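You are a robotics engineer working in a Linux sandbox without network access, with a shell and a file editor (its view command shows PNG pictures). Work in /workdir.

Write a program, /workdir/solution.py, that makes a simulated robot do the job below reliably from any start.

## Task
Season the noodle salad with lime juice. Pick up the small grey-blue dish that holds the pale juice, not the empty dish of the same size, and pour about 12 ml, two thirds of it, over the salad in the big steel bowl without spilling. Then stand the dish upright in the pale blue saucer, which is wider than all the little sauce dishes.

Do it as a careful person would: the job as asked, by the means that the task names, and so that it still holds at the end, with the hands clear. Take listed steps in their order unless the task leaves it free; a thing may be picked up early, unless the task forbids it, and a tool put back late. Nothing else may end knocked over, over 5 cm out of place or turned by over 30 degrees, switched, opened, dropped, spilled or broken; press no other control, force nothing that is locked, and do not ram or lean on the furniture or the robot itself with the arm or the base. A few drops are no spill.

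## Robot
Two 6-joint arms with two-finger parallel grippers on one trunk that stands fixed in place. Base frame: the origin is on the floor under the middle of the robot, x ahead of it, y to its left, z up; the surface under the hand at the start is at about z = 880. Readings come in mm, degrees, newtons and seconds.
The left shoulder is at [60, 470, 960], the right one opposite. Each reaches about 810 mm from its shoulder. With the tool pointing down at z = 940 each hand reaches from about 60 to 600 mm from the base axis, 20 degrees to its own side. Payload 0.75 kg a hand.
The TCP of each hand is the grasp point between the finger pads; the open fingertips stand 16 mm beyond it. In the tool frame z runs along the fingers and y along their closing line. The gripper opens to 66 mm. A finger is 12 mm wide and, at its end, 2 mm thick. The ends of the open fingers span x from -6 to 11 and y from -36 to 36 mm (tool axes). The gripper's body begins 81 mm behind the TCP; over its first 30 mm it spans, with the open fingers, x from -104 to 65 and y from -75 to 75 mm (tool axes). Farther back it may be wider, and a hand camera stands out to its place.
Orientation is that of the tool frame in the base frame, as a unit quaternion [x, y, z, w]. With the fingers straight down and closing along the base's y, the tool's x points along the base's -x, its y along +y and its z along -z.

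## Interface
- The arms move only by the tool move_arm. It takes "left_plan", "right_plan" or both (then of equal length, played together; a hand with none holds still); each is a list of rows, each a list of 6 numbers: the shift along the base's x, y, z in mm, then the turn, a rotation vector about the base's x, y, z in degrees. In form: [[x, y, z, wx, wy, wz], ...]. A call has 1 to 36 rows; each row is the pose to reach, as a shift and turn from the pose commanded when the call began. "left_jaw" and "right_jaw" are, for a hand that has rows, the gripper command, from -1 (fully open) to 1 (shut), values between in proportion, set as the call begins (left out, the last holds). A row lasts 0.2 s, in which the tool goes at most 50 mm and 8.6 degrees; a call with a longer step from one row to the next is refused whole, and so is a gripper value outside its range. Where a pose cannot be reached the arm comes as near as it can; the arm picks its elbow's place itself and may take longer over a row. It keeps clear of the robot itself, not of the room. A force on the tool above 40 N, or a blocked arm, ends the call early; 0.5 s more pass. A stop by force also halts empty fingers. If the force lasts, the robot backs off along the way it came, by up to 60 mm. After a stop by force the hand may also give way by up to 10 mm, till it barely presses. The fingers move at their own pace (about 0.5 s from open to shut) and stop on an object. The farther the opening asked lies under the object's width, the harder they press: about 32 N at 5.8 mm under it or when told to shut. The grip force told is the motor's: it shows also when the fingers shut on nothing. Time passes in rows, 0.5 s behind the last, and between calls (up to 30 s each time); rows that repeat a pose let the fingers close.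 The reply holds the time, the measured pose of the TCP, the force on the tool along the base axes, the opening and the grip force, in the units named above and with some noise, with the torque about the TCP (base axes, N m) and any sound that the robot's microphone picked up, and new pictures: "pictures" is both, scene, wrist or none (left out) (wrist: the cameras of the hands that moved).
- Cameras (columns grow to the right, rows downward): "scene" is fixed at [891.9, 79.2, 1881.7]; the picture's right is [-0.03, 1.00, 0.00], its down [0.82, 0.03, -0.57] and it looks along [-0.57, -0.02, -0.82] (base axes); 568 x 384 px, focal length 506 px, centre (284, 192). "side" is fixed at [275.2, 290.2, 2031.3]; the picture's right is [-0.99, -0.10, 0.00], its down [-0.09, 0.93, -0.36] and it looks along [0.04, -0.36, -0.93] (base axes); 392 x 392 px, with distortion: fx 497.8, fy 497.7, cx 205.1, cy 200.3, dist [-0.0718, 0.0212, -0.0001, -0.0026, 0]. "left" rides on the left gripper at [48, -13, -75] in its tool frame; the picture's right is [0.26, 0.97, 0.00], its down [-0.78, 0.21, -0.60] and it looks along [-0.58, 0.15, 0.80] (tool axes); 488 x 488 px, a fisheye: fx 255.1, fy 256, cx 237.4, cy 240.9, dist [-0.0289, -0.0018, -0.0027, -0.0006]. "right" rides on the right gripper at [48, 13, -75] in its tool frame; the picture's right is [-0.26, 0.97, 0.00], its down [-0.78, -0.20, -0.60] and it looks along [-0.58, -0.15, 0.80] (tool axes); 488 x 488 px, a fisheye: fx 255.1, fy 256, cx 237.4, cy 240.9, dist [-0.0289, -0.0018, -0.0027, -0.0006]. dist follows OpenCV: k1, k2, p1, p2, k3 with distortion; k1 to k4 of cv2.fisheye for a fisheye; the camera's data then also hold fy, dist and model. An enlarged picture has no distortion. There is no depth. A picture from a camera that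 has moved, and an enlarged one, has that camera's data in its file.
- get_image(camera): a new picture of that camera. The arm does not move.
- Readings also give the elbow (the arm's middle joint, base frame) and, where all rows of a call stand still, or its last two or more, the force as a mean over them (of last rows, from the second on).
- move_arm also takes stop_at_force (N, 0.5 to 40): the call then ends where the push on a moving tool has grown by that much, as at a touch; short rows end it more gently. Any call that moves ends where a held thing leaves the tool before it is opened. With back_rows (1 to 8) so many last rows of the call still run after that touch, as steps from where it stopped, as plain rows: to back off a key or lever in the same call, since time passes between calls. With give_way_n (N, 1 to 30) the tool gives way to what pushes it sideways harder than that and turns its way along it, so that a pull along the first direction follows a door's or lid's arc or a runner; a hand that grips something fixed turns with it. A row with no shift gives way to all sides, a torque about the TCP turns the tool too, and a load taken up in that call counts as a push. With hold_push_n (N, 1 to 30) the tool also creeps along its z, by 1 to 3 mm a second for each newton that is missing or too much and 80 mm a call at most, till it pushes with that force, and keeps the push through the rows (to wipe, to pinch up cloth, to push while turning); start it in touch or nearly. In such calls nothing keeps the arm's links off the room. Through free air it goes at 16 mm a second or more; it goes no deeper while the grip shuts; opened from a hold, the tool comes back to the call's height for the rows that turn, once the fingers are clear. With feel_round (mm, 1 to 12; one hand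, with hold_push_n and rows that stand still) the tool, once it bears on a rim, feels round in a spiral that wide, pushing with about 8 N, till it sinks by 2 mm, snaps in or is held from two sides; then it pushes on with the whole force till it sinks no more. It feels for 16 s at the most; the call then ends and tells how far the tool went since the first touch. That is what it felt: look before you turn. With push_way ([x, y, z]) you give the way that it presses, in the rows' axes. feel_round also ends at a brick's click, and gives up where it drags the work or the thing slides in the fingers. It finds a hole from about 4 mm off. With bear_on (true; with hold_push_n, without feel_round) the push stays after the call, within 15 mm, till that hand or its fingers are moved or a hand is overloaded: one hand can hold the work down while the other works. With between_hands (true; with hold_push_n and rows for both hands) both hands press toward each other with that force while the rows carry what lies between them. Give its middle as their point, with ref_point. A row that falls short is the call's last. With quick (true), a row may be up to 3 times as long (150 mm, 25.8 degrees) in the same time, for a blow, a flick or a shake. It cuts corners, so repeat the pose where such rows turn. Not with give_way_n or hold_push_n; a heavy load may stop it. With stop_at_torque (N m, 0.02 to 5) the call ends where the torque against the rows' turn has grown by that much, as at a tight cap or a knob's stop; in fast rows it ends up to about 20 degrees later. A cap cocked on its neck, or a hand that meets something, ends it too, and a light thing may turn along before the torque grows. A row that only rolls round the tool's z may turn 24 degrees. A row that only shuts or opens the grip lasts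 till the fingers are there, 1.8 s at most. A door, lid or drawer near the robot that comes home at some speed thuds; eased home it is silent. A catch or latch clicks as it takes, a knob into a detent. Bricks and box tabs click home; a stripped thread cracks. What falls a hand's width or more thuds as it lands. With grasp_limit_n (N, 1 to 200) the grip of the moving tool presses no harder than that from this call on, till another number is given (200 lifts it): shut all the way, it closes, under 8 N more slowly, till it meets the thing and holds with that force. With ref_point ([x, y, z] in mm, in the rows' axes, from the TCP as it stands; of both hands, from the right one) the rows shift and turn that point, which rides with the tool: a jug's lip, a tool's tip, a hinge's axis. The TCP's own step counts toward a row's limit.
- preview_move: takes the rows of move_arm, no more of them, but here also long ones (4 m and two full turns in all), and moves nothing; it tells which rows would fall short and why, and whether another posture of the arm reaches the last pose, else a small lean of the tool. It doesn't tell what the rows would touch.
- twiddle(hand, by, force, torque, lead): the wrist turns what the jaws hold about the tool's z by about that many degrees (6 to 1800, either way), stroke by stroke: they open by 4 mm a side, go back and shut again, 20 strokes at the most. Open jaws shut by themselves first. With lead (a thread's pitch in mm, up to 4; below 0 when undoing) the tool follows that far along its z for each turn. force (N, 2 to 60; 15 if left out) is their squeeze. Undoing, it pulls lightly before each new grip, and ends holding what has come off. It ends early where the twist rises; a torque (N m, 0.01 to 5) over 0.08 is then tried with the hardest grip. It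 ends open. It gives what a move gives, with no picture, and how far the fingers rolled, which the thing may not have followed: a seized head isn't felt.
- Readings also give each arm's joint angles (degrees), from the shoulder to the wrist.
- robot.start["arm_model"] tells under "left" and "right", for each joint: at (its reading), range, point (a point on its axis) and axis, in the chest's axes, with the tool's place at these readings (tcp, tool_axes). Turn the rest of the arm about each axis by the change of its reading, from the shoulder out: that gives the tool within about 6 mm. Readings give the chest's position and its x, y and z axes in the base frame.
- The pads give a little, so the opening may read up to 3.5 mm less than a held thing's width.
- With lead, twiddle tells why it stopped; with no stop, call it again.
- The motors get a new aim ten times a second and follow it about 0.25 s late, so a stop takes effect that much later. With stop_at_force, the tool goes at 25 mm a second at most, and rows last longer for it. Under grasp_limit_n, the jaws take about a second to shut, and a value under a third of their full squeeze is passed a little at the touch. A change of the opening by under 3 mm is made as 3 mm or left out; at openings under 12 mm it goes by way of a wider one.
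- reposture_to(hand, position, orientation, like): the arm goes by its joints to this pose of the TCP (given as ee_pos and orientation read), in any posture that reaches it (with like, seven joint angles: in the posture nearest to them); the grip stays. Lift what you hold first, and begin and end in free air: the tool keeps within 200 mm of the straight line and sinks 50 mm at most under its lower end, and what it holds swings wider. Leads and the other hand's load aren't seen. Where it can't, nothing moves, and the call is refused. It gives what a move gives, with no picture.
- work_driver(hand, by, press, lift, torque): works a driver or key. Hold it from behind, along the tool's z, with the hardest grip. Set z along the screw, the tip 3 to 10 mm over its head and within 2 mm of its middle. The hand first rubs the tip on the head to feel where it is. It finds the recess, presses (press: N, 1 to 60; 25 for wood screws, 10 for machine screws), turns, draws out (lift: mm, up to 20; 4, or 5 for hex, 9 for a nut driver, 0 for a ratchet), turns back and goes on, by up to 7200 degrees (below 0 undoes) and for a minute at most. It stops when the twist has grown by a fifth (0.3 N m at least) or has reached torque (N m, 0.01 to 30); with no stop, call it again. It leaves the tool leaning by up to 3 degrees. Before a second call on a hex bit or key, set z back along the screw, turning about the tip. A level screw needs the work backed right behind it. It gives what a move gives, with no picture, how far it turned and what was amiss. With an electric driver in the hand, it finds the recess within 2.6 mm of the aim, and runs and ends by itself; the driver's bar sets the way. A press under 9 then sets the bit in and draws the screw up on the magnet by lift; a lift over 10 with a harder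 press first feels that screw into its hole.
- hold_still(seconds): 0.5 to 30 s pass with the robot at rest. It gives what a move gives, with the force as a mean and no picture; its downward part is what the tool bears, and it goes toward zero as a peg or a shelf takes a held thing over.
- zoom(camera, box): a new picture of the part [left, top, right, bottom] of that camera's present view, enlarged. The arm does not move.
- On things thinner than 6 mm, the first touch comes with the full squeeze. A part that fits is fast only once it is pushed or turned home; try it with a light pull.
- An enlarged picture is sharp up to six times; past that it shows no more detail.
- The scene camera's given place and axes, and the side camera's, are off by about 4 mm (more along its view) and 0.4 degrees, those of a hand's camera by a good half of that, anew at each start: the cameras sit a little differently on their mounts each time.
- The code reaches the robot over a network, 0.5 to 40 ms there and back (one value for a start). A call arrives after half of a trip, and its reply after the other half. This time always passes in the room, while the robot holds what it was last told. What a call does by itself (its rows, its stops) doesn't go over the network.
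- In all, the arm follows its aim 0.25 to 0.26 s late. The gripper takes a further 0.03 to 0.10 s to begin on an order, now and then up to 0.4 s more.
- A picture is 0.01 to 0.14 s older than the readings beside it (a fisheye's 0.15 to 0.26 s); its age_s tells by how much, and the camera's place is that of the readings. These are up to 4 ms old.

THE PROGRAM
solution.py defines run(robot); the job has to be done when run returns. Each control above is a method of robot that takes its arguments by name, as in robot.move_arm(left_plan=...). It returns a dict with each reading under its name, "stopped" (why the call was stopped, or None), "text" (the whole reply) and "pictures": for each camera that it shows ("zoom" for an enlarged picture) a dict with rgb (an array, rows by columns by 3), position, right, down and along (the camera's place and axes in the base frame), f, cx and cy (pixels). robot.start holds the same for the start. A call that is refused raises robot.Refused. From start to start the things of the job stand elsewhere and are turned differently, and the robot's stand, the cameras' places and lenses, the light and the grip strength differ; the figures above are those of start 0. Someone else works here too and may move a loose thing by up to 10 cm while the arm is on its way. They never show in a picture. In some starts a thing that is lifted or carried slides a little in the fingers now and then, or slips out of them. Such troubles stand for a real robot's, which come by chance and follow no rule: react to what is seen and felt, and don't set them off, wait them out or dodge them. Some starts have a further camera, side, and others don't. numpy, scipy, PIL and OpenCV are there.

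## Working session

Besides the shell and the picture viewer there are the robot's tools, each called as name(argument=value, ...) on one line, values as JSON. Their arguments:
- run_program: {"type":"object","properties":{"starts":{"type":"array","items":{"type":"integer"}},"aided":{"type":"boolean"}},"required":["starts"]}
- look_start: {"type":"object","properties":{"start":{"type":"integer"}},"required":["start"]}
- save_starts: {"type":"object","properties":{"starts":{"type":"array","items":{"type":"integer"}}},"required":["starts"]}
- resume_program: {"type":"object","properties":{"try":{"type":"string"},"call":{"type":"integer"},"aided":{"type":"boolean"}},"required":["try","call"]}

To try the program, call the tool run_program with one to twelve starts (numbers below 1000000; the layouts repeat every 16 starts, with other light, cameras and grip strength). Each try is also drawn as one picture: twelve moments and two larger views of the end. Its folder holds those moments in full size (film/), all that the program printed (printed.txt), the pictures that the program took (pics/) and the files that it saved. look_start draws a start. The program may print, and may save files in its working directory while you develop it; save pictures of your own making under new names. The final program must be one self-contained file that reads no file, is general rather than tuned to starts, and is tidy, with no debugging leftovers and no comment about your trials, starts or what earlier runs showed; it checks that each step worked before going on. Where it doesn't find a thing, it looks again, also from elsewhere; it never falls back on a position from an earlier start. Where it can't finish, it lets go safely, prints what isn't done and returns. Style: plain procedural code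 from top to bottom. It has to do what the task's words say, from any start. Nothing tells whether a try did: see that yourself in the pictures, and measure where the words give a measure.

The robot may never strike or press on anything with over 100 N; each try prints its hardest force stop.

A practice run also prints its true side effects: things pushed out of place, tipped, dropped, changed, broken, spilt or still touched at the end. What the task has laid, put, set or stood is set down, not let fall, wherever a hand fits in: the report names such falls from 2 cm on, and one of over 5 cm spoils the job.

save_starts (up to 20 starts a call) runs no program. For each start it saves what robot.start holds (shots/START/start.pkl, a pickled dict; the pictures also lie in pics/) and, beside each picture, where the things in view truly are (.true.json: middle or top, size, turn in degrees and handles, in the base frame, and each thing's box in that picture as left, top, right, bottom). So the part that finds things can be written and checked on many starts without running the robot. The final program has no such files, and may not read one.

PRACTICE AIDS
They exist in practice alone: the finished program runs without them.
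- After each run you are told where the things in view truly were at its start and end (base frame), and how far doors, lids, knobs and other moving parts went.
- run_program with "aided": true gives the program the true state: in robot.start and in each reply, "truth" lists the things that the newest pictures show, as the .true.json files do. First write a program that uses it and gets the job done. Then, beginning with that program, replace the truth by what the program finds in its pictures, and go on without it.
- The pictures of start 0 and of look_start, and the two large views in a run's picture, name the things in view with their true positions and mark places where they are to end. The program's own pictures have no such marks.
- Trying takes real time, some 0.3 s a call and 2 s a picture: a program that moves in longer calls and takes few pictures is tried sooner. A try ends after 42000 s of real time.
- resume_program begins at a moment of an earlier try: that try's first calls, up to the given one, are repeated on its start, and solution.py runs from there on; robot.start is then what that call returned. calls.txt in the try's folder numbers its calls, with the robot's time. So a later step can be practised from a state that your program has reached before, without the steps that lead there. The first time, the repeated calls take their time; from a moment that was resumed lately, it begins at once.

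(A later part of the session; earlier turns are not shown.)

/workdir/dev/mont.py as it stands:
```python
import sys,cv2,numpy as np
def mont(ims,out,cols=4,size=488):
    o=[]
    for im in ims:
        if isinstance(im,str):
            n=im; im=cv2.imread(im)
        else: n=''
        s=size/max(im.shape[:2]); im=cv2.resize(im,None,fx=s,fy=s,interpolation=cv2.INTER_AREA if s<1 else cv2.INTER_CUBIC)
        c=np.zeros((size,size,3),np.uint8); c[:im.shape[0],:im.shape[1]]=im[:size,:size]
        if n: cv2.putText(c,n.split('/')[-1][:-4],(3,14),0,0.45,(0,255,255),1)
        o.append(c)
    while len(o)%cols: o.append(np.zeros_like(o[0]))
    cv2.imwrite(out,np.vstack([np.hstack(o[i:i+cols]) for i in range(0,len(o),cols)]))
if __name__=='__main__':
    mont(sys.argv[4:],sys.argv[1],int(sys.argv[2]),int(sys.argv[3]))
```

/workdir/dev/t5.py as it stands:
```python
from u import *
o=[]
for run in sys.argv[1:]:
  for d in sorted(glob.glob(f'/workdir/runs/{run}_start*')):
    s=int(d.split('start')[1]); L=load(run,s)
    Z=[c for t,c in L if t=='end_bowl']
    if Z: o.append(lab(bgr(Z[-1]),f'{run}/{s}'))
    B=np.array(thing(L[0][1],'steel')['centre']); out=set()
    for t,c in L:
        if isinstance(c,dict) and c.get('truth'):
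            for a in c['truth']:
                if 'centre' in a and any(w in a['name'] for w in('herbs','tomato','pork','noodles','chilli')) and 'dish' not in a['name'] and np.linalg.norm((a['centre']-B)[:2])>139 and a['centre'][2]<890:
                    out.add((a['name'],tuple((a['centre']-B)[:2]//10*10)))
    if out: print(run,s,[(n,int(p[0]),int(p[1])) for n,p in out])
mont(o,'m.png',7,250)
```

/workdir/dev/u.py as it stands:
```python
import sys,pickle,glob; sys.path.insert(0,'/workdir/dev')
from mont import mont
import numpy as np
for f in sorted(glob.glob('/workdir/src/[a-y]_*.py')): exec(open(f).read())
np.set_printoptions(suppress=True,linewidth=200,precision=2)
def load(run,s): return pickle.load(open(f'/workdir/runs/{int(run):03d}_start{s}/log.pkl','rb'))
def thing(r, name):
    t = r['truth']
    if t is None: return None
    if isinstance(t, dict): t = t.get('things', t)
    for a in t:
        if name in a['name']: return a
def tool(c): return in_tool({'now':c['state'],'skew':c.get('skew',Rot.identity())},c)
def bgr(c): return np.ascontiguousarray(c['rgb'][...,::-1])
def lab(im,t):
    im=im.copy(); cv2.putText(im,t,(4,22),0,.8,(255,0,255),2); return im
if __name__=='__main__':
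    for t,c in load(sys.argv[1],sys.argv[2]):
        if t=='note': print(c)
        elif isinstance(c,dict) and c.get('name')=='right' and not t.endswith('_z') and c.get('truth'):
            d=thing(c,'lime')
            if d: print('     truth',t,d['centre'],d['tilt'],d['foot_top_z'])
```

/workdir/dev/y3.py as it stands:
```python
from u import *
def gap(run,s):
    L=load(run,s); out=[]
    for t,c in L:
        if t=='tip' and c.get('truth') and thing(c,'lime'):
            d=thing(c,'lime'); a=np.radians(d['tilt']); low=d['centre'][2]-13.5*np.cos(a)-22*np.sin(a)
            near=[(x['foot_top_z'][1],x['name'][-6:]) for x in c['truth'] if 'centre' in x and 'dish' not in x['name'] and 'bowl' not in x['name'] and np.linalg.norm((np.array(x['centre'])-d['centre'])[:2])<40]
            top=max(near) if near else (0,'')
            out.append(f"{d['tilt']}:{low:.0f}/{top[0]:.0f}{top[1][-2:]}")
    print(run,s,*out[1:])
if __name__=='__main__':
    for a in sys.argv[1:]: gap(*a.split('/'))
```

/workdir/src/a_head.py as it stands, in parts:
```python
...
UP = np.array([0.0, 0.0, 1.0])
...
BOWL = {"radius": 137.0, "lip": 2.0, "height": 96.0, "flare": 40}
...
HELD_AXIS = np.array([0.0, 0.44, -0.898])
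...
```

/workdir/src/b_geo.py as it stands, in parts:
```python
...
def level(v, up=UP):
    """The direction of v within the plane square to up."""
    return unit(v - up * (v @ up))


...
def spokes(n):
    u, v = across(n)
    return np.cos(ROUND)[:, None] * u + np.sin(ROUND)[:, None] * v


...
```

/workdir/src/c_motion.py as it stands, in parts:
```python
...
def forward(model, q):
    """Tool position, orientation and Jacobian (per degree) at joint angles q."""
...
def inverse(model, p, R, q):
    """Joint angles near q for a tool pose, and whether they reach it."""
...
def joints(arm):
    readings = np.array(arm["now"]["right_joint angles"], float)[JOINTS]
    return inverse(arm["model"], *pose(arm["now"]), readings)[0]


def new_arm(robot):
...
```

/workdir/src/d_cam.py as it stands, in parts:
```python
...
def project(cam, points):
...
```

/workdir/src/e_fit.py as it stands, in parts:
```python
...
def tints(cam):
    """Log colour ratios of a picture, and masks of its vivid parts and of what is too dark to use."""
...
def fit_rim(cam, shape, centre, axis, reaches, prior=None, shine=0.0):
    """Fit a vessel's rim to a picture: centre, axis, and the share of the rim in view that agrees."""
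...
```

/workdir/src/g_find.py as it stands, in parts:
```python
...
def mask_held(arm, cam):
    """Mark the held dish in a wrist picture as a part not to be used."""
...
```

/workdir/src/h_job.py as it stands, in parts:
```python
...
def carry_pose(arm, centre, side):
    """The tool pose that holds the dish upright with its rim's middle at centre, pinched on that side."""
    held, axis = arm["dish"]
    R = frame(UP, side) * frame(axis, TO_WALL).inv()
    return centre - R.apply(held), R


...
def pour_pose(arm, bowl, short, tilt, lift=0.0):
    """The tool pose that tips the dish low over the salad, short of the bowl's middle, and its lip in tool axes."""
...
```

run_program(starts=[64,66,68,70,72,74,76,65], aided=true)

```text
start 64: the program ran to its end; ended at 177 s after 159 calls; force stops 0; side effects: none; picture: runs/018_start64/film.png
truly, at the start (base frame, mm): grey-blue dish of lime juice middle [340.0, -212.0, 893.0], turned 140.0 degrees; big steel salad bowl middle [360.0, 20.0, 929.0], turned -90.0 degrees; saucer top [555.0, -269.0, 884.0], turned -90.0 degrees; slice of tomato middle [307.0, -58.0, 926.0], turned -90.0 degrees; crumb of minced pork middle [372.0, -62.0, 914.0], turned -87.0 degrees; crumb of minced pork middle [361.0, -57.0, 911.0], turned -86.0 degrees; strip of chilli middle [369.0, -59.0, 909.0], turned -73.0 degrees; crumb of minced pork middle [352.0, -54.0, 910.0], turned -90.0 degrees; slice of tomato middle [313.0, -32.0, 914.0], turned -92.0 degrees; strip of chilli middle [285.0, -26.0, 918.0], turned -78.0 degrees; pinch of chopped herbs middle [328.0, -43.0, 903.0], turned -90.0 degrees; crumb of minced pork middle [382.0, -43.0, 911.0], turned -90.0 degrees; pinch of chopped herbs middle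 [366.0, -46.0, 903.0], turned -90.0 degrees; slice of tomato middle [335.0, -21.0, 917.0], turned -91.0 degrees; pinch of chopped herbs middle [304.0, -24.0, 903.0], turned -90.0 degrees; pinch of chopped herbs middle [402.0, -38.0, 903.0], turned -90.0 degrees
truly, at the end (base frame, mm): grey-blue dish of lime juice middle [548.0, -272.0, 898.0], turned 77.0 degrees; big steel salad bowl middle [360.0, 20.0, 929.0], turned -90.0 degrees; saucer top [550.0, -271.0, 884.0], turned -90.0 degrees; pale blue saucer middle [550.0, -271.0, 891.0], turned -90.0 degrees; half onion middle [634.0, -165.0, 895.0], turned -90.0 degrees; strip of chilli middle [683.0, -268.0, 896.0], turned -88.0 degrees; lilac dish of chilli strips middle [684.0, -278.0, 890.0], turned -90.0 degrees; strip of chilli middle [690.0, -271.0, 895.0], turned -89.0 degrees; strip of chilli middle [707.0, -283.0, 901.0], turned -90.0 degrees; strip of chilli middle [707.0, -287.0, 899.0], turned -91.0 degrees; crumb of minced pork middle [381.0, -59.0, 910.0], turned -103.0 degrees; crumb of minced pork middle [371.0, -60.0, 910.0], turned 120.0 degrees; strip of chilli middle [383.0, -52.0, 909.0], turned -2.0 degrees; half onion middle [626.0, -74.0, 895.0], turned -90.0 degrees; strip of chilli middle [401.0, -43.0, 909.0], turned -144.0 degrees; crumb of minced pork middle [405.0, -35.0, 911.0], turned -20.0 degrees
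truly, parts that move: top drawer slides from 0 (shut) to 475 (open) mm: 0 at the start, 0 to 0 on the way, 0 at the end

start 66: the program ran to its end; ended at 120 s after 108 calls; force stops 0; side effects: none; picture: runs/018_start66/film.png
truly, at the start (base frame, mm): grey-blue dish of lime juice middle [396.0, -143.0, 893.0], turned -139.0 degrees; big steel salad bowl middle [410.0, 70.0, 929.0], turned -90.0 degrees; saucer top [605.0, -219.0, 884.0], turned -90.0 degrees; slice of tomato middle [357.0, -8.0, 926.0], turned -90.0 degrees; strip of chilli middle [335.0, 24.0, 918.0], turned -78.0 degrees; slice of tomato middle [363.0, 18.0, 914.0], turned -92.0 degrees; strip of chilli middle [419.0, -9.0, 909.0], turned -73.0 degrees; pinch of chopped herbs middle [378.0, 7.0, 903.0], turned -90.0 degrees; slice of tomato middle [385.0, 29.0, 917.0], turned -91.0 degrees; pinch of chopped herbs middle [416.0, 4.0, 903.0], turned -90.0 degrees; pinch of chopped herbs middle [354.0, 26.0, 903.0], turned -90.0 degrees; pinch of chopped herbs middle [395.0, 30.0, 903.0], turned -91.0 degrees; strip of chilli middle [420.0, 36.0, 913.0], turned -83.0 degrees; slice of tomato middle [335.0, 74.0, 921.0], turned -80.0 degrees; pinch of chopped herbs middle [333.0, 60.0, 917.0], turned -88.0 degrees; pinch of chopped herbs middle [452.0, 12.0, 903.0], turned -90.0 degrees
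truly, at the end (base frame, mm): grey-blue dish of lime juice middle [605.0, -217.0, 898.0], turned 152.0 degrees; big steel salad bowl middle [410.0, 70.0, 929.0], turned -90.0 degrees; saucer top [605.0, -219.0, 884.0], turned -90.0 degrees; pale blue saucer middle [605.0, -219.0, 891.0], turned -90.0 degrees; strip of chilli middle [733.0, -218.0, 896.0], turned -88.0 degrees; half onion middle [684.0, -115.0, 895.0], turned -90.0 degrees; lilac dish of chilli strips middle [734.0, -228.0, 890.0], turned -90.0 degrees; strip of chilli middle [740.0, -221.0, 895.0], turned -89.0 degrees; strip of chilli middle [757.0, -233.0, 901.0], turned -90.0 degrees; strip of chilli middle [757.0, -237.0, 899.0], turned -91.0 degrees; half onion middle [676.0, -24.0, 895.0], turned -90.0 degrees; crumb of minced pork middle [409.0, -10.0, 911.0], turned -69.0 degrees; strip of chilli middle [412.0, -3.0, 909.0], turned -91.0 degrees; pinch of chopped herbs middle [454.0, 12.0, 903.0], turned -88.0 degrees; pinch of chopped herbs middle [419.0, 4.0, 903.0], turned -88.0 degrees; red cutting mat middle [680.0, -14.0, 881.0], turned -92.0 degrees

start 68: the program ran to its end; ended at 129 s after 114 calls; force stops 0; side effects: none; picture: runs/018_start68/film.png
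truly, at the start (base frame, mm): grey-blue dish of lime juice middle [351.0, -346.0, 893.0], turned 131.0 degrees; big steel salad bowl middle [360.0, 20.0, 929.0], turned -90.0 degrees; saucer top [555.0, -269.0, 884.0], turned -90.0 degrees; pale blue saucer middle [555.0, -269.0, 891.0], turned -90.0 degrees; slice of tomato middle [307.0, -58.0, 926.0], turned -90.0 degrees; slice of tomato middle [313.0, -32.0, 914.0], turned -92.0 degrees; pinch of chopped herbs middle [328.0, -43.0, 903.0], turned -90.0 degrees; pinch of chopped herbs middle [366.0, -46.0, 903.0], turned -90.0 degrees; strip of chilli middle [285.0, -26.0, 918.0], turned -78.0 degrees; slice of tomato middle [335.0, -21.0, 917.0], turned -91.0 degrees
truly, at the end (base frame, mm): grey-blue dish of lime juice middle [555.0, -269.0, 898.0], turned 72.0 degrees; big steel salad bowl middle [360.0, 20.0, 929.0], turned -90.0 degrees; saucer top [553.0, -270.0, 884.0], turned -90.0 degrees; pale blue saucer middle [553.0, -270.0, 891.0], turned -90.0 degrees; half onion middle [634.0, -165.0, 895.0], turned -90.0 degrees; strip of chilli middle [683.0, -268.0, 896.0], turned -88.0 degrees; lilac dish of chilli strips middle [684.0, -278.0, 890.0], turned -90.0 degrees; strip of chilli middle [690.0, -271.0, 895.0], turned -89.0 degrees; strip of chilli middle [707.0, -283.0, 901.0], turned -90.0 degrees; strip of chilli middle [707.0, -287.0, 899.0], turned -91.0 degrees; half onion middle [626.0, -74.0, 895.0], turned -90.0 degrees; strip of chilli middle [375.0, -53.0, 910.0], turned -40.0 degrees; pinch of chopped herbs middle [404.0, -41.0, 905.0], turned -96.0 degrees; red cutting mat middle [630.0, -64.0, 881.0], turned -92.0 degrees; pinch of chopped herbs middle [360.0, -43.0, 910.0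], turned -93.0 degrees; pinch of chopped herbs middle [425.0, -14.0, 904.0], turned -92.0 degrees

start 70: the program ran to its end; ended at 157 s after 141 calls; force stops 0; side effects: none; picture: runs/018_start70/film.png
truly, at the start (base frame, mm): grey-blue dish of lime juice middle [321.0, -335.0, 893.0], turned -172.0 degrees; big steel salad bowl middle [360.0, 20.0, 929.0], turned -90.0 degrees; saucer top [555.0, -269.0, 884.0], turned -90.0 degrees; pale blue saucer middle [555.0, -269.0, 891.0], turned -90.0 degrees; slice of tomato middle [307.0, -58.0, 926.0], turned -90.0 degrees; crumb of minced pork middle [372.0, -62.0, 914.0], turned -87.0 degrees; crumb of minced pork middle [361.0, -57.0, 911.0], turned -86.0 degrees; strip of chilli middle [369.0, -59.0, 909.0], turned -73.0 degrees; crumb of minced pork middle [352.0, -54.0, 910.0], turned -90.0 degrees; crumb of minced pork middle [382.0, -43.0, 911.0], turned -90.0 degrees; pinch of chopped herbs middle [366.0, -46.0, 903.0], turned -90.0 degrees; slice of tomato middle [313.0, -32.0, 914.0], turned -92.0 degrees; pinch of chopped herbs middle [328.0, -43.0, 903.0], turned -90.0 degrees; strip of chilli middle [285.0, -26.0, 918.0], turned -78.0 degrees
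truly, at the end (base frame, mm): grey-blue dish of lime juice middle [553.0, -271.0, 898.0], turned 123.0 degrees; big steel salad bowl middle [360.0, 20.0, 929.0], turned -90.0 degrees; saucer top [555.0, -269.0, 884.0], turned -90.0 degrees; pale blue saucer middle [555.0, -269.0, 891.0], turned -90.0 degrees; half onion middle [634.0, -165.0, 895.0], turned -90.0 degrees; strip of chilli middle [683.0, -268.0, 896.0], turned -88.0 degrees; lilac dish of chilli strips middle [684.0, -277.0, 890.0], turned -90.0 degrees; strip of chilli middle [690.0, -270.0, 895.0], turned -89.0 degrees; strip of chilli middle [707.0, -283.0, 901.0], turned -90.0 degrees; strip of chilli middle [707.0, -287.0, 899.0], turned -91.0 degrees; crumb of minced pork middle [368.0, -60.0, 911.0], turned 97.0 degrees; half onion middle [626.0, -74.0, 895.0], turned -90.0 degrees; strip of chilli middle [385.0, -47.0, 910.0], turned 13.0 degrees; crumb of minced pork middle [393.0, -41.0, 911.0], turned 35.0 degrees; strip of chilli middle [370.0, -49.0, 910.0], turned -92.0 degrees; crumb of minced pork middle [348.0, -58.0, 910.0], turned 90.0 degrees

start 72: the program ran to its end; ended at 120 s after 108 calls; force stops 0; side effects: none; picture: runs/018_start72/film.png
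truly, at the start (base frame, mm): grey-blue dish of lime juice middle [394.0, -148.0, 893.0], turned 19.0 degrees; big steel salad bowl middle [360.0, 70.0, 929.0], turned -90.0 degrees; saucer top [555.0, -219.0, 884.0], turned -90.0 degrees; slice of tomato middle [307.0, -8.0, 926.0], turned -90.0 degrees; crumb of minced pork middle [372.0, -12.0, 914.0], turned -87.0 degrees; crumb of minced pork middle [361.0, -7.0, 911.0], turned -86.0 degrees; crumb of minced pork middle [352.0, -4.0, 910.0], turned -90.0 degrees; strip of chilli middle [369.0, -9.0, 909.0], turned -73.0 degrees; slice of tomato middle [313.0, 18.0, 914.0], turned -92.0 degrees; strip of chilli middle [285.0, 24.0, 918.0], turned -78.0 degrees; pinch of chopped herbs middle [328.0, 7.0, 903.0], turned -90.0 degrees; slice of tomato middle [335.0, 29.0, 917.0], turned -91.0 degrees; pinch of chopped herbs middle [366.0, 4.0, 903.0], turned -90.0 degrees; pinch of chopped herbs middle [304.0, 26.0, 903.0], turned -90.0 degrees; strip of chilli middle [370.0, 36.0, 913.0], turned -83.0 degrees; pinch of chopped herbs middle [345.0, 30.0, 903.0], turned -91.0 degrees
truly, at the end (base frame, mm): grey-blue dish of lime juice middle [556.0, -219.0, 898.0], turned -50.0 degrees; big steel salad bowl middle [360.0, 70.0, 929.0], turned -90.0 degrees; saucer top [555.0, -219.0, 884.0], turned -90.0 degrees; pale blue saucer middle [555.0, -219.0, 891.0], turned -90.0 degrees; strip of chilli middle [683.0, -218.0, 896.0], turned -88.0 degrees; half onion middle [634.0, -115.0, 895.0], turned -90.0 degrees; lilac dish of chilli strips middle [684.0, -227.0, 890.0], turned -90.0 degrees; strip of chilli middle [690.0, -220.0, 895.0], turned -89.0 degrees; strip of chilli middle [707.0, -233.0, 901.0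], turned -90.0 degrees; strip of chilli middle [707.0, -237.0, 899.0], turned -91.0 degrees; half onion middle [626.0, -24.0, 895.0], turned -90.0 degrees; strip of chilli middle [361.0, -10.0, 909.0], turned -79.0 degrees; crumb of minced pork middle [369.0, -5.0, 911.0], turned -22.0 degrees; crumb of minced pork middle [361.0, -6.0, 910.0], turned -157.0 degrees; strip of chilli middle [372.0, 2.0, 911.0], turned 148.0 degrees; top drawer middle [439.0, -115.0, 764.0], slid to 0.0 (shut 0.0, open 475.0)
truly, parts that move: top drawer slides from 0 (shut) to 475 (open) mm: 0 at the start, 0 to 0 on the way, 0 at the end

start 74: the program ran to its end; ended at 118 s after 104 calls; force stops 0; side effects: none; picture: runs/018_start74/film.png
truly, at the start (base frame, mm): grey-blue dish of lime juice middle [286.0, -82.0, 893.0], turned 154.0 degrees; big steel salad bowl middle [360.0, 120.0, 929.0], turned -90.0 degrees; saucer top [555.0, -169.0, 884.0], turned -90.0 degrees; slice of tomato middle [307.0, 42.0, 926.0], turned -90.0 degrees; crumb of minced pork middle [372.0, 38.0, 914.0], turned -87.0 degrees; crumb of minced pork middle [361.0, 43.0, 911.0], turned -86.0 degrees; strip of chilli middle [369.0, 41.0, 909.0], turned -73.0 degrees; crumb of minced pork middle [352.0, 46.0, 910.0], turned -90.0 degrees; slice of tomato middle [313.0, 68.0, 914.0], turned -92.0 degrees; pinch of chopped herbs middle [328.0, 57.0, 903.0], turned -90.0 degrees; strip of chilli middle [285.0, 74.0, 918.0], turned -78.0 degrees; crumb of minced pork middle [382.0, 57.0, 911.0], turned -90.0 degrees; pinch of chopped herbs middle [366.0, 54.0, 903.0], turned -90.0 degrees; slice of tomato middle [357.0, 192.0, 915.0], turned -88.0 degrees; slice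 of tomato middle [335.0, 79.0, 917.0], turned -91.0 degrees; slice of tomato middle [350.0, 184.0, 919.0], turned -88.0 degrees
truly, at the end (base frame, mm): grey-blue dish of lime juice middle [557.0, -168.0, 898.0], turned 124.0 degrees; big steel salad bowl middle [360.0, 120.0, 929.0], turned -90.0 degrees; saucer top [555.0, -169.0, 884.0], turned -90.0 degrees; pale blue saucer middle [555.0, -169.0, 891.0], turned -90.0 degrees; strip of chilli middle [683.0, -168.0, 896.0], turned -88.0 degrees; half onion middle [634.0, -65.0, 895.0], turned -90.0 degrees; lilac dish of chilli strips middle [684.0, -177.0, 890.0], turned -90.0 degrees; strip of chilli middle [690.0, -170.0, 895.0], turned -89.0 degrees; strip of chilli middle [707.0, -183.0, 901.0], turned -90.0 degrees; strip of chilli middle [707.0, -187.0, 899.0], turned -91.0 degrees; crumb of minced pork middle [404.0, 52.0, 911.0], turned 83.0 degrees; half onion middle [626.0, 26.0, 895.0], turned -90.0 degrees; strip of chilli middle [385.0, 45.0, 909.0], turned 25.0 degrees; crumb of minced pork middle [360.0, 41.0, 906.0], turned -114.0 degrees; strip of chilli middle [360.0, 45.0, 909.0], turned -89.0 degrees; top drawer middle [439.0, -65.0, 764.0], slid to 0.0 (shut 0.0, open 475.0)
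truly, parts that move: top drawer slides from 0 (shut) to 475 (open) mm: 0 at the start, 0 to 0 on the way, 0 at the end

start 76: the program ran to its end; ended at 115 s after 105 calls; force stops 0; side effects: none; picture: runs/018_start76/film.png
truly, at the start (base frame, mm): grey-blue dish of lime juice middle [464.0, -142.0, 893.0], turned 178.0 degrees; big steel salad bowl middle [410.0, 70.0, 929.0], turned -90.0 degrees; saucer top [605.0, -219.0, 884.0], turned -90.0 degrees; slice of tomato middle [357.0, -8.0, 926.0], turned -90.0 degrees; strip of chilli middle [335.0, 24.0, 918.0], turned -78.0 degrees; slice of tomato middle [363.0, 18.0, 914.0], turned -92.0 degrees; crumb of minced pork middle [422.0, -12.0, 914.0], turned -87.0 degrees; crumb of minced pork middle [411.0, -7.0, 911.0], turned -86.0 degrees; crumb of minced pork middle [402.0, -4.0, 910.0], turned -90.0 degrees; strip of chilli middle [419.0, -9.0, 909.0], turned -73.0 degrees; pinch of chopped herbs middle [378.0, 7.0, 903.0], turned -90.0 degrees; slice of tomato middle [385.0, 29.0, 917.0], turned -91.0 degrees; pinch of chopped herbs middle [354.0, 26.0, 903.0], turned -90.0 degrees; pinch of chopped herbs middle [416.0, 4.0, 903.0], turned -90.0 degrees; pinch of chopped herbs middle [395.0, 30.0, 903.0], turned -91.0 degrees; strip of chilli middle [420.0, 36.0, 913.0], turned -83.0 degrees
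truly, at the end (base frame, mm): grey-blue dish of lime juice middle [601.0, -218.0, 898.0], turned 102.0 degrees; big steel salad bowl middle [410.0, 70.0, 929.0], turned -90.0 degrees; saucer top [602.0, -221.0, 884.0], turned -90.0 degrees; pale blue saucer middle [602.0, -221.0, 891.0], turned -90.0 degrees; strip of chilli middle [733.0, -218.0, 896.0], turned -88.0 degrees; half onion middle [684.0, -115.0, 895.0], turned -90.0 degrees; lilac dish of chilli strips middle [734.0, -227.0, 890.0], turned -90.0 degrees; strip of chilli middle [740.0, -220.0, 895.0], turned -89.0 degrees; strip of chilli middle [757.0, -233.0, 901.0], turned -90.0 degrees; strip of chilli middle [757.0, -237.0, 899.0], turned -91.0 degrees; half onion middle [676.0, -24.0, 895.0], turned -90.0 degrees; crumb of minced pork middle [422.0, -9.0, 911.0], turned -125.0 degrees; strip of chilli middle [423.0, -2.0, 910.0], turned 72.0 degrees; crumb of minced pork middle [405.0, -11.0, 910.0], turned -24.0 degrees; pinch of chopped herbs middle [452.0, 10.0, 903.0], turned -91.0 degrees; red cutting mat middle [680.0, -14.0, 881.0], turned -92.0 degrees

start 65: the program ran to its end; ended at 71 s after 50 calls; force stops 0; side effects: none; picture: runs/018_start65/film.png
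truly, at the start (base frame, mm): grey-blue dish of lime juice middle [329.0, -220.0, 893.0], turned -17.0 degrees; big steel salad bowl middle [360.0, 170.0, 929.0], turned -90.0 degrees; saucer top [555.0, -119.0, 884.0], turned -90.0 degrees; slice of tomato middle [307.0, 92.0, 926.0], turned -90.0 degrees; slice of tomato middle [357.0, 242.0, 915.0], turned -88.0 degrees; slice of tomato middle [350.0, 234.0, 919.0], turned -88.0 degrees; strip of chilli middle [391.0, 238.0, 917.0], turned -85.0 degrees; pinch of chopped herbs middle [352.0, 237.0, 903.0], turned -90.0 degrees; strip of chilli middle [347.0, 219.0, 916.0], turned -74.0 degrees; strip of chilli middle [397.0, 233.0, 916.0], turned -82.0 degrees; strip of chilli middle [381.0, 224.0, 919.0], turned -81.0 degrees; pinch of chopped herbs middle [314.0, 227.0, 910.0], turned -89.0 degrees; crumb of minced pork middle [372.0, 88.0, 914.0], turned -87.0 degrees; slice of tomato middle [388.0, 228.0, 911.0], turned -93.0 degrees; crumb of minced pork middle [361.0, 93.0, 911.0], turned -86.0 degrees; crumb of minced pork middle [352.0, 96.0, 910.0], turned -90.0 degrees
truly, at the end (base frame, mm): grey-blue dish of lime juice middle [329.0, -220.0, 893.0], turned -20.0 degrees; big steel salad bowl middle [360.0, 170.0, 929.0], turned -90.0 degrees; saucer top [555.0, -119.0, 884.0], turned -90.0 degrees; pale blue saucer middle [555.0, -119.0, 891.0], turned -90.0 degrees; slice of tomato middle [357.0, 242.0, 915.0], turned -88.0 degrees; slice of tomato middle [350.0, 234.0, 919.0], turned -88.0 degrees; strip of chilli middle [391.0, 238.0, 917.0], turned -85.0 degrees; pinch of chopped herbs middle [352.0, 237.0, 903.0], turned -90.0 degrees; strip of chilli middle [347.0, 219.0, 916.0],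 turned -74.0 degrees; strip of chilli middle [397.0, 233.0, 916.0], turned -82.0 degrees; strip of chilli middle [381.0, 224.0, 919.0], turned -81.0 degrees; pinch of chopped herbs middle [314.0, 227.0, 910.0], turned -89.0 degrees; slice of tomato middle [388.0, 228.0, 911.0], turned -93.0 degrees; strip of chilli middle [389.0, 215.0, 917.0], turned -97.0 degrees; strip of chilli middle [356.0, 208.0, 914.0], turned -92.0 degrees; slice of tomato middle [326.0, 207.0, 911.0], turned -89.0 degrees
Not done: pouring the juice and standing the dish in the saucer, as a pose is out of the arm's reach.
```

```bash
cd /workdir/dev && python3 s.py 018 | sed 's/| END.*| END/| END/' | cut -c1-260; python3 y2.py 018 | cut -c1-110; python3 u.py 018 65 | tail -32 | cut -c1-150 | head -16; python3 t5.py 018; python3 y3.py 018/64 018/66 018/68 018/70 018/72 018/74 018/76
```

```text
== 018/64 
  depth sh19 in18 8 ba7 sh22 in21 18 ti18 le18 he16 pr15 do16
  tilt 1/1 11/12 19/19 24/23 27/27 31/31 34/33 6/5 | minq 0.43 | locs 11
   ! the dish slid in the fingers | LEFT [8.3 8.3 8.4] of 21.1 at 0.6 | END [-0.8 -1.1 9.1] tilt 1.9 q 0.78 juice [7.259, 0.035] of 21.1
== 018/65 Not done: pouring the juice and standing the dish in the saucer, as a pose is out of the arm's reach.
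  depth sh19 in18 14 ba8
   
== 018/66 
  depth sh18 in18 20 ti8 10 le9 he9 pr-2 do-3
  tilt 1/1 12/11 19/19 23/23 27/27 31/31 33/33 1/1 | minq 0.44 | locs 7
   LEFT [8.5 8.5 8.7] of 21.3 at 1.2 | END [1. 2.1 8.8] tilt 0.4 q 0.81 juice [8.087, 0.031] of 21.3
== 018/68 
  depth sh18 in18 ti19 le19 he18 pr17 do17
  tilt 1/2 12/12 18/19 24/23 29/26 32/30 32/32 2/1 | minq 0.35 | locs 7
   LEFT [9.9 9.7 9.7] of 21.5 at 1.9 | END [2.3 1.3 9.1] tilt 2.2 q 0.84 juice [8.902, 0.034] of 21.5
== 018/70 
  depth sh18 in15 sh19 in17 ti17 15 le9 he9 pr9 6 do5
  tilt 1/1 12/11 18/19 22/22 26/26 30/30 33/33 2/2 | minq 0.37 | locs 10
   ! the dish slid in the fingers | LEFT [9.1 8.9 9.1] of 21.3 at 1.0 | END [-1.3 -1.4 9. ] tilt 2.1 q 0.78 juice [7.542, 0.03] of 21.3
== 018/72 
  depth sh21 in21 ti22 le20 he20 pr15 do14
  tilt 1/1 12/13 19/20 22/24 26/28 30/31 34/35 1/1 | minq 0.42 | locs 7
   LEFT [4.2 3.3 6.8] of 20.9 at 2.9 | END [1.6 0.3 9.1] tilt 2.5 q 0.82 juice [6.648, 0.018] of 20.9
== 018/74 
  depth sh17 in17 ti18 le16 he16 pr16 do16
  tilt 1/0 11/11 18/19 23/23 27/27 31/31 34/34 1/2 | minq 0.52 | locs 7
   LEFT [7.6 7.8 7.8] of 20.9 at 1.5 | END [1.4 0.8 9.2] tilt 1.7 q 0.77 juice [7.013, 0.033] of 20.9
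== 018/76 
  depth sh18 in18 ti18 le18 he18 pr18 do18
  tilt 2/0 11/12 19/20 23/24 27/27 30/31 33/34 1/2 | minq 0.4 | locs 7
   LEFT [5.3 8.1 8.1] of 21.3 at 1.0 | END [-1. 2.4 8.8] tilt 2.0 q 1.00 juice [7.043, 0.033] of 21.3
64 the dish slid in the fingers n15 mean 4 [12 10  6  5  4] other ['43illi', '35erbs', '27illi'] top 33.9 LEFT
65 n0 mean 0 [] other [] top 0
66 n8 mean 5 [9 7 7 7 6] other ['30illi', '23illi', '13pork'] top 33.3 LEFT [8.5 8.5 8.7] of 21.3 at 1.2
68 n15 mean 5 [13 10 10  7  6] other ['16illi', '10illi', '10erbs'] top 32.4 LEFT [9.9 9.7 9.7] of 21.5 at 1.9
70 the dish slid in the fingers n15 mean 5 [9 8 6 6 5] other ['36illi', '28illi', '21illi'] top 32.7 LEFT [9.1
72 n11 mean 4 [10  7  5  3  3] other ['34illi', '18illi', '14erbs'] top 34.4 LEFT [4.2 3.3 6.8] of 20.9 at 2.9
74 n6 mean 5 [9 7 4 4 3] other ['7illi', '7pork', '4pork'] top 34.3 LEFT [7.6 7.8 7.8] of 20.9 at 1.5
76 n9 mean 9 [29 15 12  9  5] other ['27illi', '21illi', '19pork'] top 32.9 LEFT [5.3 8.1 8.1] of 21.3 at 1.0
  coarse [300.4 242.9 975.5] tilt 5.2 q 0.07
  coarse [266.1  40.  978.9] tilt 2.8 q 0.24
  coarse [331.  278.1 957.5] tilt 3.3 q 0.16
  coarse [483.6  91.8 959.3] tilt 0.9 q 0.22
  coarse [ 419.4  265.7 1000.4] tilt 1.0 q 0.47
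  coarse [473.8  88.  975. ] tilt 9.1 q 0.11
  coarse [440.8 291.2 996.9] tilt 3.9 q 0.58
  coarse [253.4  60.1 988.3] tilt 0.5 q 0.24
  coarse [261.4 280.6 984.4] tilt 2.8 q 0.04
  coarse [458.   63.7 957.4] tilt 0.5 q 0.04
  coarse [476.2 319.  990.2] tilt 6.8 q 0.83
     truth insist [292.0, 137.0, 1017.0] 2 [1002.0, 1032.0]
  insist C [ 3.4 27.3 15.9] n [-0.032  0.445 -0.895] q 0.80 depth 14.2 w 2.6
t 51.1 move [ 327.1 -251.8 1032. ] err [ 2.6  2.  12.1  1.1 -0.5 -0.1] F [10.7, 7.6, 3.0] w 2.4 
     truth back [333.0, -216.0, 1026.0] 2 [1011.0, 1041.0]
  back C [ 2.3 27.  21.5] n [-0.01   0.442 -0.897] q 0.97 depth 8.5 w 2.4
018 64 12:954/938bs 19:956/938bs 23:954/938bs 27:953/925to 31:951/924to 33:953/925to 5:957/937bs
018 66 11:950/938bs 19:945/938bs 23:947/938bs 27:947/927to 31:947/938bs 33:947/938bs 1:972/937bs
018 68 12:952/938bs 19:949/938bs 23:951/938bs 26:946/926to 30:945/926to 32:947/932bs 1:967/937bs
018 70 11:952/938bs 19:948/938bs 22:951/938bs 26:949/927to 30:947/926to 33:949/925bs 2:965/937bs
018 72 13:952/938bs 20:947/938bs 24:948/938bs 28:950/927to 31:949/938bs 35:949/938bs 1:971/937bs
018 74 11:948/938bs 19:951/938bs 23:951/938bs 27:955/927to 31:950/926to 34:950/927bs 2:958/937bs
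018 76 12:948/938bs 20:948/938bs 24:946/938bs 27:951/927to 31:947/928to 34:948/939bs 2:964/937bs
```

View /workdir/dev/m.png

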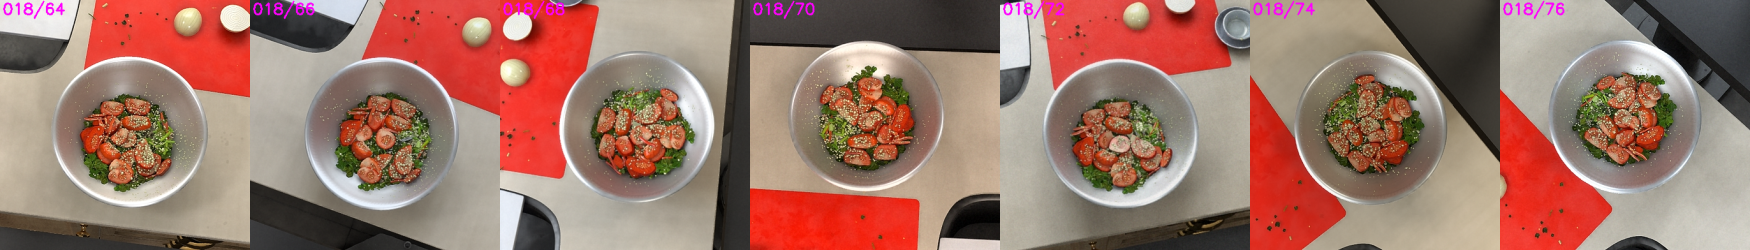

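```bash
cd /workdir/dev; python3 u.py 018 65 | cut -c1-150 | grep -n "" | sed -n '34,50p'; cat > t3.py <<'EOF'
from u import *
o=[]
for run,s in (('018',65),('016',17),('016',33)):
    L=load(run,s)
    c=[c for t,c in L if t=='loc' and c['dish']][0]
    arm={'dish':c['dish'],'now':c['state'],'skew':c['skew']}
    cam=mask_held(arm,c); im=bgr(c).copy()
    for ce,col in (([360,170,976],(0,255,0)),([476,319,990],(0,0,255))):
        for u_,v_ in project(c,ce+137*spokes(UP)): cv2.circle(im,(int(u_),int(v_)),1,col,-1)
    o.append(im)
    if s==65:
        t=tints(cam); o.append(cv2.cvtColor((np.clip((t['blue']+.4)*400,0,255)*(1-t['dark'])).astype(np.uint8),cv2.COLOR_GRAY2BGR))
    print(fit_rim(cam,BOWL,np.array([360,170,976.]),UP,(20, 14, 10, 6, 3, 2)), fit_rim(cam,BOWL,np.array([360,170,976.]),UP,(10, 6, 3, 2)))
mont(o,'m.png',4,440)
EOF
python3 t3.py
```

```text
34:  insist C [ 2.4 26.9 12.2] n [ 0.02   0.441 -0.897] q 0.92 depth 17.8 w 2.9
35:t 33.4 move [ 327.2 -249.8 1028.8] err [ 2.3  0.1 -0.2 -0.2  0.  -0.4] F [0.4, 1.7, -9.9] w 2.9 
36:     truth insist [331.0, -221.0, 1018.0] 1 [1004.0, 1032.0]
37:  insist C [ 2.6 26.9 12.4] n [ 0.027  0.444 -0.895] q 0.93 depth 17.7 w 2.9
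38:t 40.4 move [ 283.2  106.2 1043.8] err [ -3.7   1.7 -11.5  -1.   -0.5   0.3] F [-8.1, -28.3, -11.1] w 2.6 
39:     truth loc [292.0, 136.0, 1017.0] 2 [1002.0, 1033.0]
40:  coarse [357.5 174.2 976.1] tilt 2.7 q 0.56
41:  coarse [357.5 174.2 976.1] tilt 2.7 q 0.56
42:  coarse [357.5 174.2 976.2] tilt 2.7 q 0.56
43:  coarse [355.  209.6 969.5] tilt 13.6 q 0.31
44:  coarse [398.3 180.  978.7] tilt 2.7 q 0.16
45:  coarse [357.5 174.2 976.1] tilt 2.7 q 0.56
46:  coarse [357.5 174.2 976.1] tilt 2.7 q 0.56
47:  coarse [400.  168.  993.1] tilt 0.6 q 0.16
48:  coarse [409.8 181.4 996. ] tilt 9.6 q 0.36
49:  coarse [283.9 146.4 990.4] tilt 3.3 q 0.07
50:  coarse [383.   85.1 969.8] tilt 3.4 q 0.11
(array([357.49, 174.19, 976.14]), array([-0.04, -0.03,  1.  ]), np.float64(0.5571428571428572)) (array([357.42, 174.3 , 976.42]), array([-0.04, -0.02,  1.  ]), np.float64(0.5571428571428572))
(array([357.46, 173.03, 974.33]), array([-0.,  0.,  1.]), np.float64(0.6811594202898551)) (array([357.46, 173.03, 974.33]), array([-0.,  0.,  1.]), np.float64(0.6811594202898551))
(array([355.79, 174.65, 974.55]), array([0.01, 0.01, 1.  ]), np.float64(0.6166666666666667)) (array([355.79, 174.66, 974.55]), array([0.01, 0.01, 1.  ]), np.float64(0.6229508196721312))
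```

View /workdir/dev/m.png

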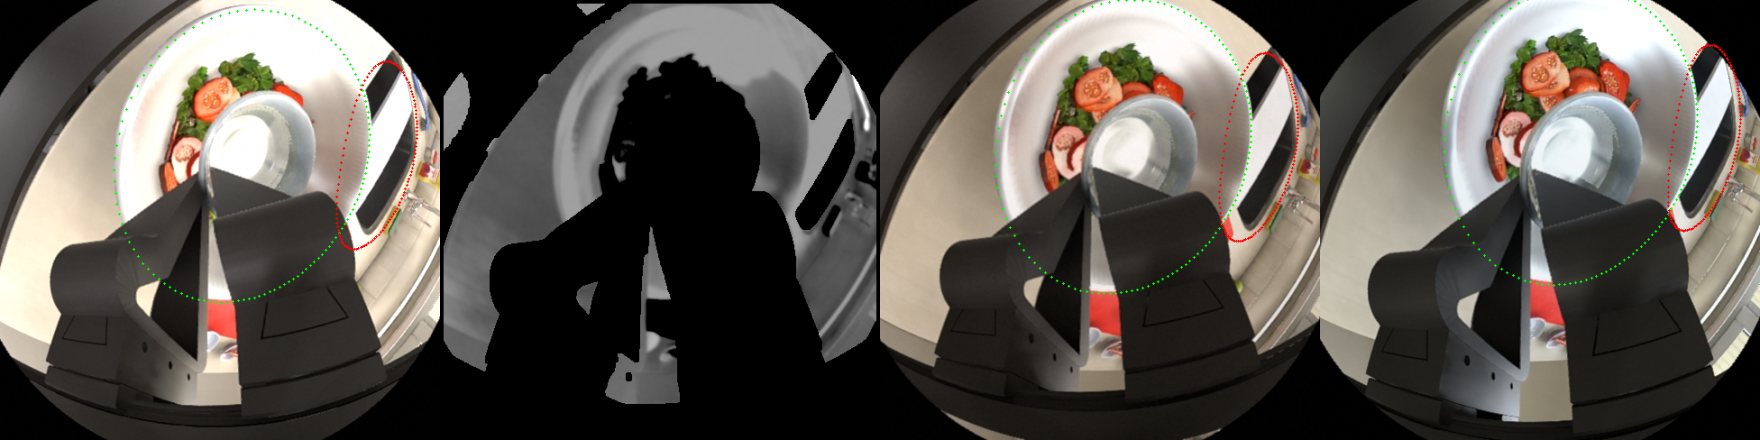

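```bash
cd /workdir/dev && cat > t7.py <<'EOF'
from u import *
import re
EV=[];n=0;Fm=[]
for run in sys.argv[1:]:
  for d in sorted(glob.glob(f'/workdir/runs/{run}_start*')):
    s=int(d.split('start')[1]); L=load(run,s); N=[c for t,c in L if t=='note']
    seq=[];dist=0;last=None;F=0
    for m in N:
        if ' move [' in m:
            p=np.array(re.search(r'move \[([^\]]*)\]',m)[1].split(),float)
            if last is not None: dist+=np.linalg.norm(p-last)
            last=p; F=max(F,np.linalg.norm(eval(re.search(r'F (\[[^\]]*\])',m)[1])))
        if ' depth ' in m and float(re.search(r' q (\S+)',m)[1])>.5: seq.append((m.split()[0],float(re.search(r'depth (\S+)',m)[1]),dist))
    if not seq: continue
    ev=[];tot=0;ref=None
    for i,(t,dp,ds) in enumerate(seq):
        if t=='shut': ref=dp-1; continue
        tot+=ds-seq[i-1][2]
        nxt=[x[1] for x in seq[i:i+3]]; k=next((j for j,x in enumerate(seq[i:i+3]) if x[0]=='shut'),3); now=max(nxt[:k])
        if ref-now>2.0: ev.append((t[:3],round(ref-now,1),int(ds-seq[i-1][2]))); ref=now
        else: ref=0.7*ref+0.3*dp
    EV.append((run,s,tot,ev)); Fm.append((round(F),s%16))
    if ev: print(run,s,int(tot),' '.join(f'{a}{b}/{c}' for a,b,c in ev))
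print(len(EV),'clean',[s for r,s,t,e in EV if not e])
sz=np.array([b for r,s,t,e in EV for a,b,c in e]); print(np.sort(sz)); print('mm per event',sum(t for r,s,t,e in EV if e)/len(sz))
print(sorted(Fm)[-10:])
EOF
python3 t7.py 013 015 016 017 018 | sed 's/np.float64//g'
```

```text
013 11 1415 ins8.2/110 pre3.5/412 pre3.5/72
013 5 1124 tip2.1/44
015 25 1094 pre2.4/390
015 29 1088 ins2.5/111 pre9.1/394 dow3.6/50
015 35 1080 ins4.2/252 pre10.8/402
016 11 1169 ins6.4/10 ins2.2/110 tip2.3/54 dow2.9/12
016 17 1169 ins2.4/352 lef5.0/59 pre3.2/407
016 27 1162 pre3.3/408
016 33 1172 ins2.8/338 tip2.4/17 dow4.6/13
016 35 1077 pre6.1/401 dow5.1/50
016 45 1068 pre8.7/402
016 51 1098 ins3.4/111
017 52 1577 tip3.1/1
018 64 2050 ins10.0/221 ins2.4/214 hel2.1/263
018 65 950 ins3.8/359 bac5.5/360
018 66 1196 tip9.2/54 pre11.1/365
018 70 1495 lef6.6/65 pre3.3/75
018 72 1328 pre5.1/368
37 clean [2, 8, 20, 21, 23, 24, 26, 30, 31, 44, 29, 54, 56, 58, 60, 62, 68, 74, 76]
[ 2.1  2.1  2.2  2.3  2.4  2.4  2.4  2.4  2.5  2.8  2.9  3.1  3.2  3.3  3.3  3.4  3.5  3.5  3.6  3.8  4.2  4.6  5.   5.1  5.1  5.5  6.1  6.4  6.6  8.2  8.7  9.1  9.2 10.  10.8 11.1]
mm per event 620.0073652249655
[(30, 12), (31, 1), (31, 1), (31, 12), (32, 6), (33, 0), (33, 1), (33, 2), (33, 4), (33, 10)]
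```

```bash
cd /workdir/dev && cat > t8.py <<'EOF'
import numpy as np, itertools
rng=np.random.default_rng(0)
S=np.array([2.1,2.1,2.2,2.3,2.4,2.4,2.4,2.4,2.5,2.8,2.9,3.1,3.2,3.3,3.3,3.4,3.5,3.5,3.6,3.8,4.2,4.6,5,5.1,5.1,5.5,6.1,6.4,6.6,8.2,8.7,9.1,9.2,10,10.8,11.1,12])
def sim(lift,bowl,low,post,per,N=20000,edge=0.):
    ok=0;G=0
    sl=lambda d: rng.choice(S,rng.poisson(d/per)).sum()
    for _ in range(N):
        for g in range(9):
            d=rng.normal(18.3,1.2); th=lambda t: (t-0.6*g if g<6 else -99); n=lambda: rng.normal(0,.6)
            d-=sl(125); back=None
            if d+n()<th(lift): back=100
            else:
                d-=sl(330)
                if d<edge: break
                if d+n()<th(bowl): back=430
                else:
                    d-=sl(55)
                    if d<edge: break
                    if d+n()<th(low): back=480
            if back:
                d-=sl(back)
                if d<edge: break
                G+=1; continue
            d-=sl(120+post); ok+=d>edge; break
    return round(100*ok/N,1),round(G/N,2)
for per in (620,400):
  for a in ((15.5,13,-99,720),(15.5,13,-99,490),(15.5,13,13,490),(15.5,13,10,490),(15.5,-99,-99,490),(15.5,15,15,490),(15.5,11,11,490),(14,13,13,490),(16.5,13,13,490)):
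    print(per,a,sim(*a,per,N=12000))
EOF
python3 t8.py; python3 - <<'EOF'
from u import *
import re
for run,s in (('018',64),('018',66),('018',68),('018',74),('016',33),('016',17),('017',54),('018',76)):
    N=[c for t,c in load(run,s) if t=='note' and ' move [' in c]
    F=[np.linalg.norm(eval(re.search(r'F (\[[^\]]*\])',m)[1])) for m in N]
    print(run,s,[(round(F[i]),re.search(r'move (\[[^\]]*\])',N[i])[1]) for i in np.argsort(F)[::-1][:2]])
EOF
```

```text
620 (15.5, 13, -99, 720) (np.float64(86.2), 0.38)
620 (15.5, 13, -99, 490) (np.float64(90.3), 0.38)
620 (15.5, 13, 13, 490) (np.float64(89.1), 0.45)
620 (15.5, 13, 10, 490) (np.float64(89.4), 0.4)
620 (15.5, -99, -99, 490) (np.float64(89.6), 0.17)
620 (15.5, 15, 15, 490) (np.float64(89.1), 0.65)
620 (15.5, 11, 11, 490) (np.float64(90.2), 0.35)
620 (14, 13, 13, 490) (np.float64(89.4), 0.4)
620 (16.5, 13, 13, 490) (np.float64(90.0), 0.55)
400 (15.5, 13, -99, 720) (np.float64(66.1), 0.57)
400 (15.5, 13, -99, 490) (np.float64(74.7), 0.55)
400 (15.5, 13, 13, 490) (np.float64(73.3), 0.65)
400 (15.5, 13, 10, 490) (np.float64(73.1), 0.58)
400 (15.5, -99, -99, 490) (np.float64(75.2), 0.26)
400 (15.5, 15, 15, 490) (np.float64(69.9), 0.9)
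400 (15.5, 11, 11, 490) (np.float64(74.6), 0.5)
400 (14, 13, 13, 490) (np.float64(72.5), 0.55)
400 (16.5, 13, 13, 490) (np.float64(74.4), 0.77)
018 64 [(33, '[ 370.5   56.3 1043.9]'), (26, '[ 290.2   49.7 1043.9]')]
018 66 [(33, '[ 418.5   20.8 1053.8]'), (26, '[ 594.6 -299.4 1042. ]')]
018 68 [(33, '[ 369.9   53.2 1043.5]'), (25, '[ 289.6   46.8 1043.5]')]
018 74 [(27, '[283.3  99.5 978.8]'), (26, '[280.1 100.7 995.5]')]
016 33 [(31, '[288.5 118.6 981.1]'), (30, '[287.2 118.  998.7]')]
016 17 [(33, '[294.4 124.7 979.2]'), (32, '[293.6 126.6 993.4]')]
017 54 [(19, '[ 281.   -54.  1040.7]'), (19, '[ 275.4  -46.4 1044.9]')]
018 76 [(30, '[ 426.6   22.8 1037.3]'), (22, '[ 317.8   24.1 1043.1]')]
```

```bash
cd /workdir/dev && cat > t9.py <<'EOF'
from u import *
import itertools
def J(arm,q):
    j=forward(arm['model'],q)[2].copy(); j[:3]*=180/np.pi/1000; return j
T=[]
for run in ('016','017','018'):
  for d in sorted(glob.glob(f'/workdir/runs/{run}_start*')):
    s=int(d.split('start')[1]); L=load(run,s)
    class R: start=L[0][1]
    arm=new_arm(R); tt=[]
    for t,c in L:
        if isinstance(c,dict) and 'state' in c and not t.endswith('_z'):
            arm['now']=r=c['state']; tt.append(J(arm,joints(arm)).T@np.r_[r['right_ft_force'],r['right_torque']])
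    tt=np.array(tt); T.append(np.percentile(np.abs(tt),97,axis=0))
T=np.array(T); print(T.mean(0),T.max(0)); tau=T.max(0)
st=load('016',17)[0][1]
class R: start=st
arm=new_arm(R); arm['dish']=np.array([2.5,27,11.]),HELD_AXIS
def worst(p,Rr):
    q,ok=inverse(arm['model'],p,Rr,joints(arm)); Ji=np.linalg.inv(J(arm,q)).T
    return f"{max(np.linalg.norm((Ji@(tau*s))[:3]) for s in itertools.product((-1,1),repeat=6)):.0f}"+('' if ok else '!')
for B in ([360,170,976.],[360,120,976.],[410,70,976.]):
    B=np.array(B)
    for short in (30,50,70,90): print(B,short,[worst(*pour_pose(arm,B,short,t,l)[:2]) for t,l in ((0,70),(0,25),(12,5),(19,0),(33,0))])
for S in ([605,-219,900.],[555,-119,900.],[605,-269,900.]):
    S=np.array(S); side=level(arm['shoulder']-S)
    print(S,[worst(*carry_pose(arm,S+h*UP+a*np.cross(UP,side),side)) for h,a in ((135,60),(65,40),(10,0))])
EOF
python3 t9.py
```

```text
[1.83 4.06 6.66 0.62 4.54 0.08] [2.62 4.78 7.65 0.89 6.08 0.11]
[360. 170. 976.] 30 ['727!', '429', '216', '192', '234']
[360. 170. 976.] 50 ['405', '163', '137', '130', '138']
[360. 170. 976.] 70 ['164', '121', '109', '105', '108']
[360. 170. 976.] 90 ['123', '101', '94', '91', '92']
[360. 120. 976.] 30 ['150', '115', '105', '101', '103']
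[360. 120. 976.] 50 ['116', '98', '91', '89', '90']
[360. 120. 976.] 70 ['99', '87', '82', '80', '80']
[360. 120. 976.] 90 ['88', '79', '76', '74', '74']
[410.  70. 976.] 30 ['118', '99', '92', '90', '90']
[410.  70. 976.] 50 ['100', '88', '83', '81', '81']
[410.  70. 976.] 70 ['89', '80', '76', '75', '74']
[410.  70. 976.] 90 ['81', '74', '71', '70', '70']
[ 605. -219.  900.] ['102', '84', '77']
[ 555. -119.  900.] ['108', '87', '79']
[ 605. -269.  900.] ['91', '77', '72']
```

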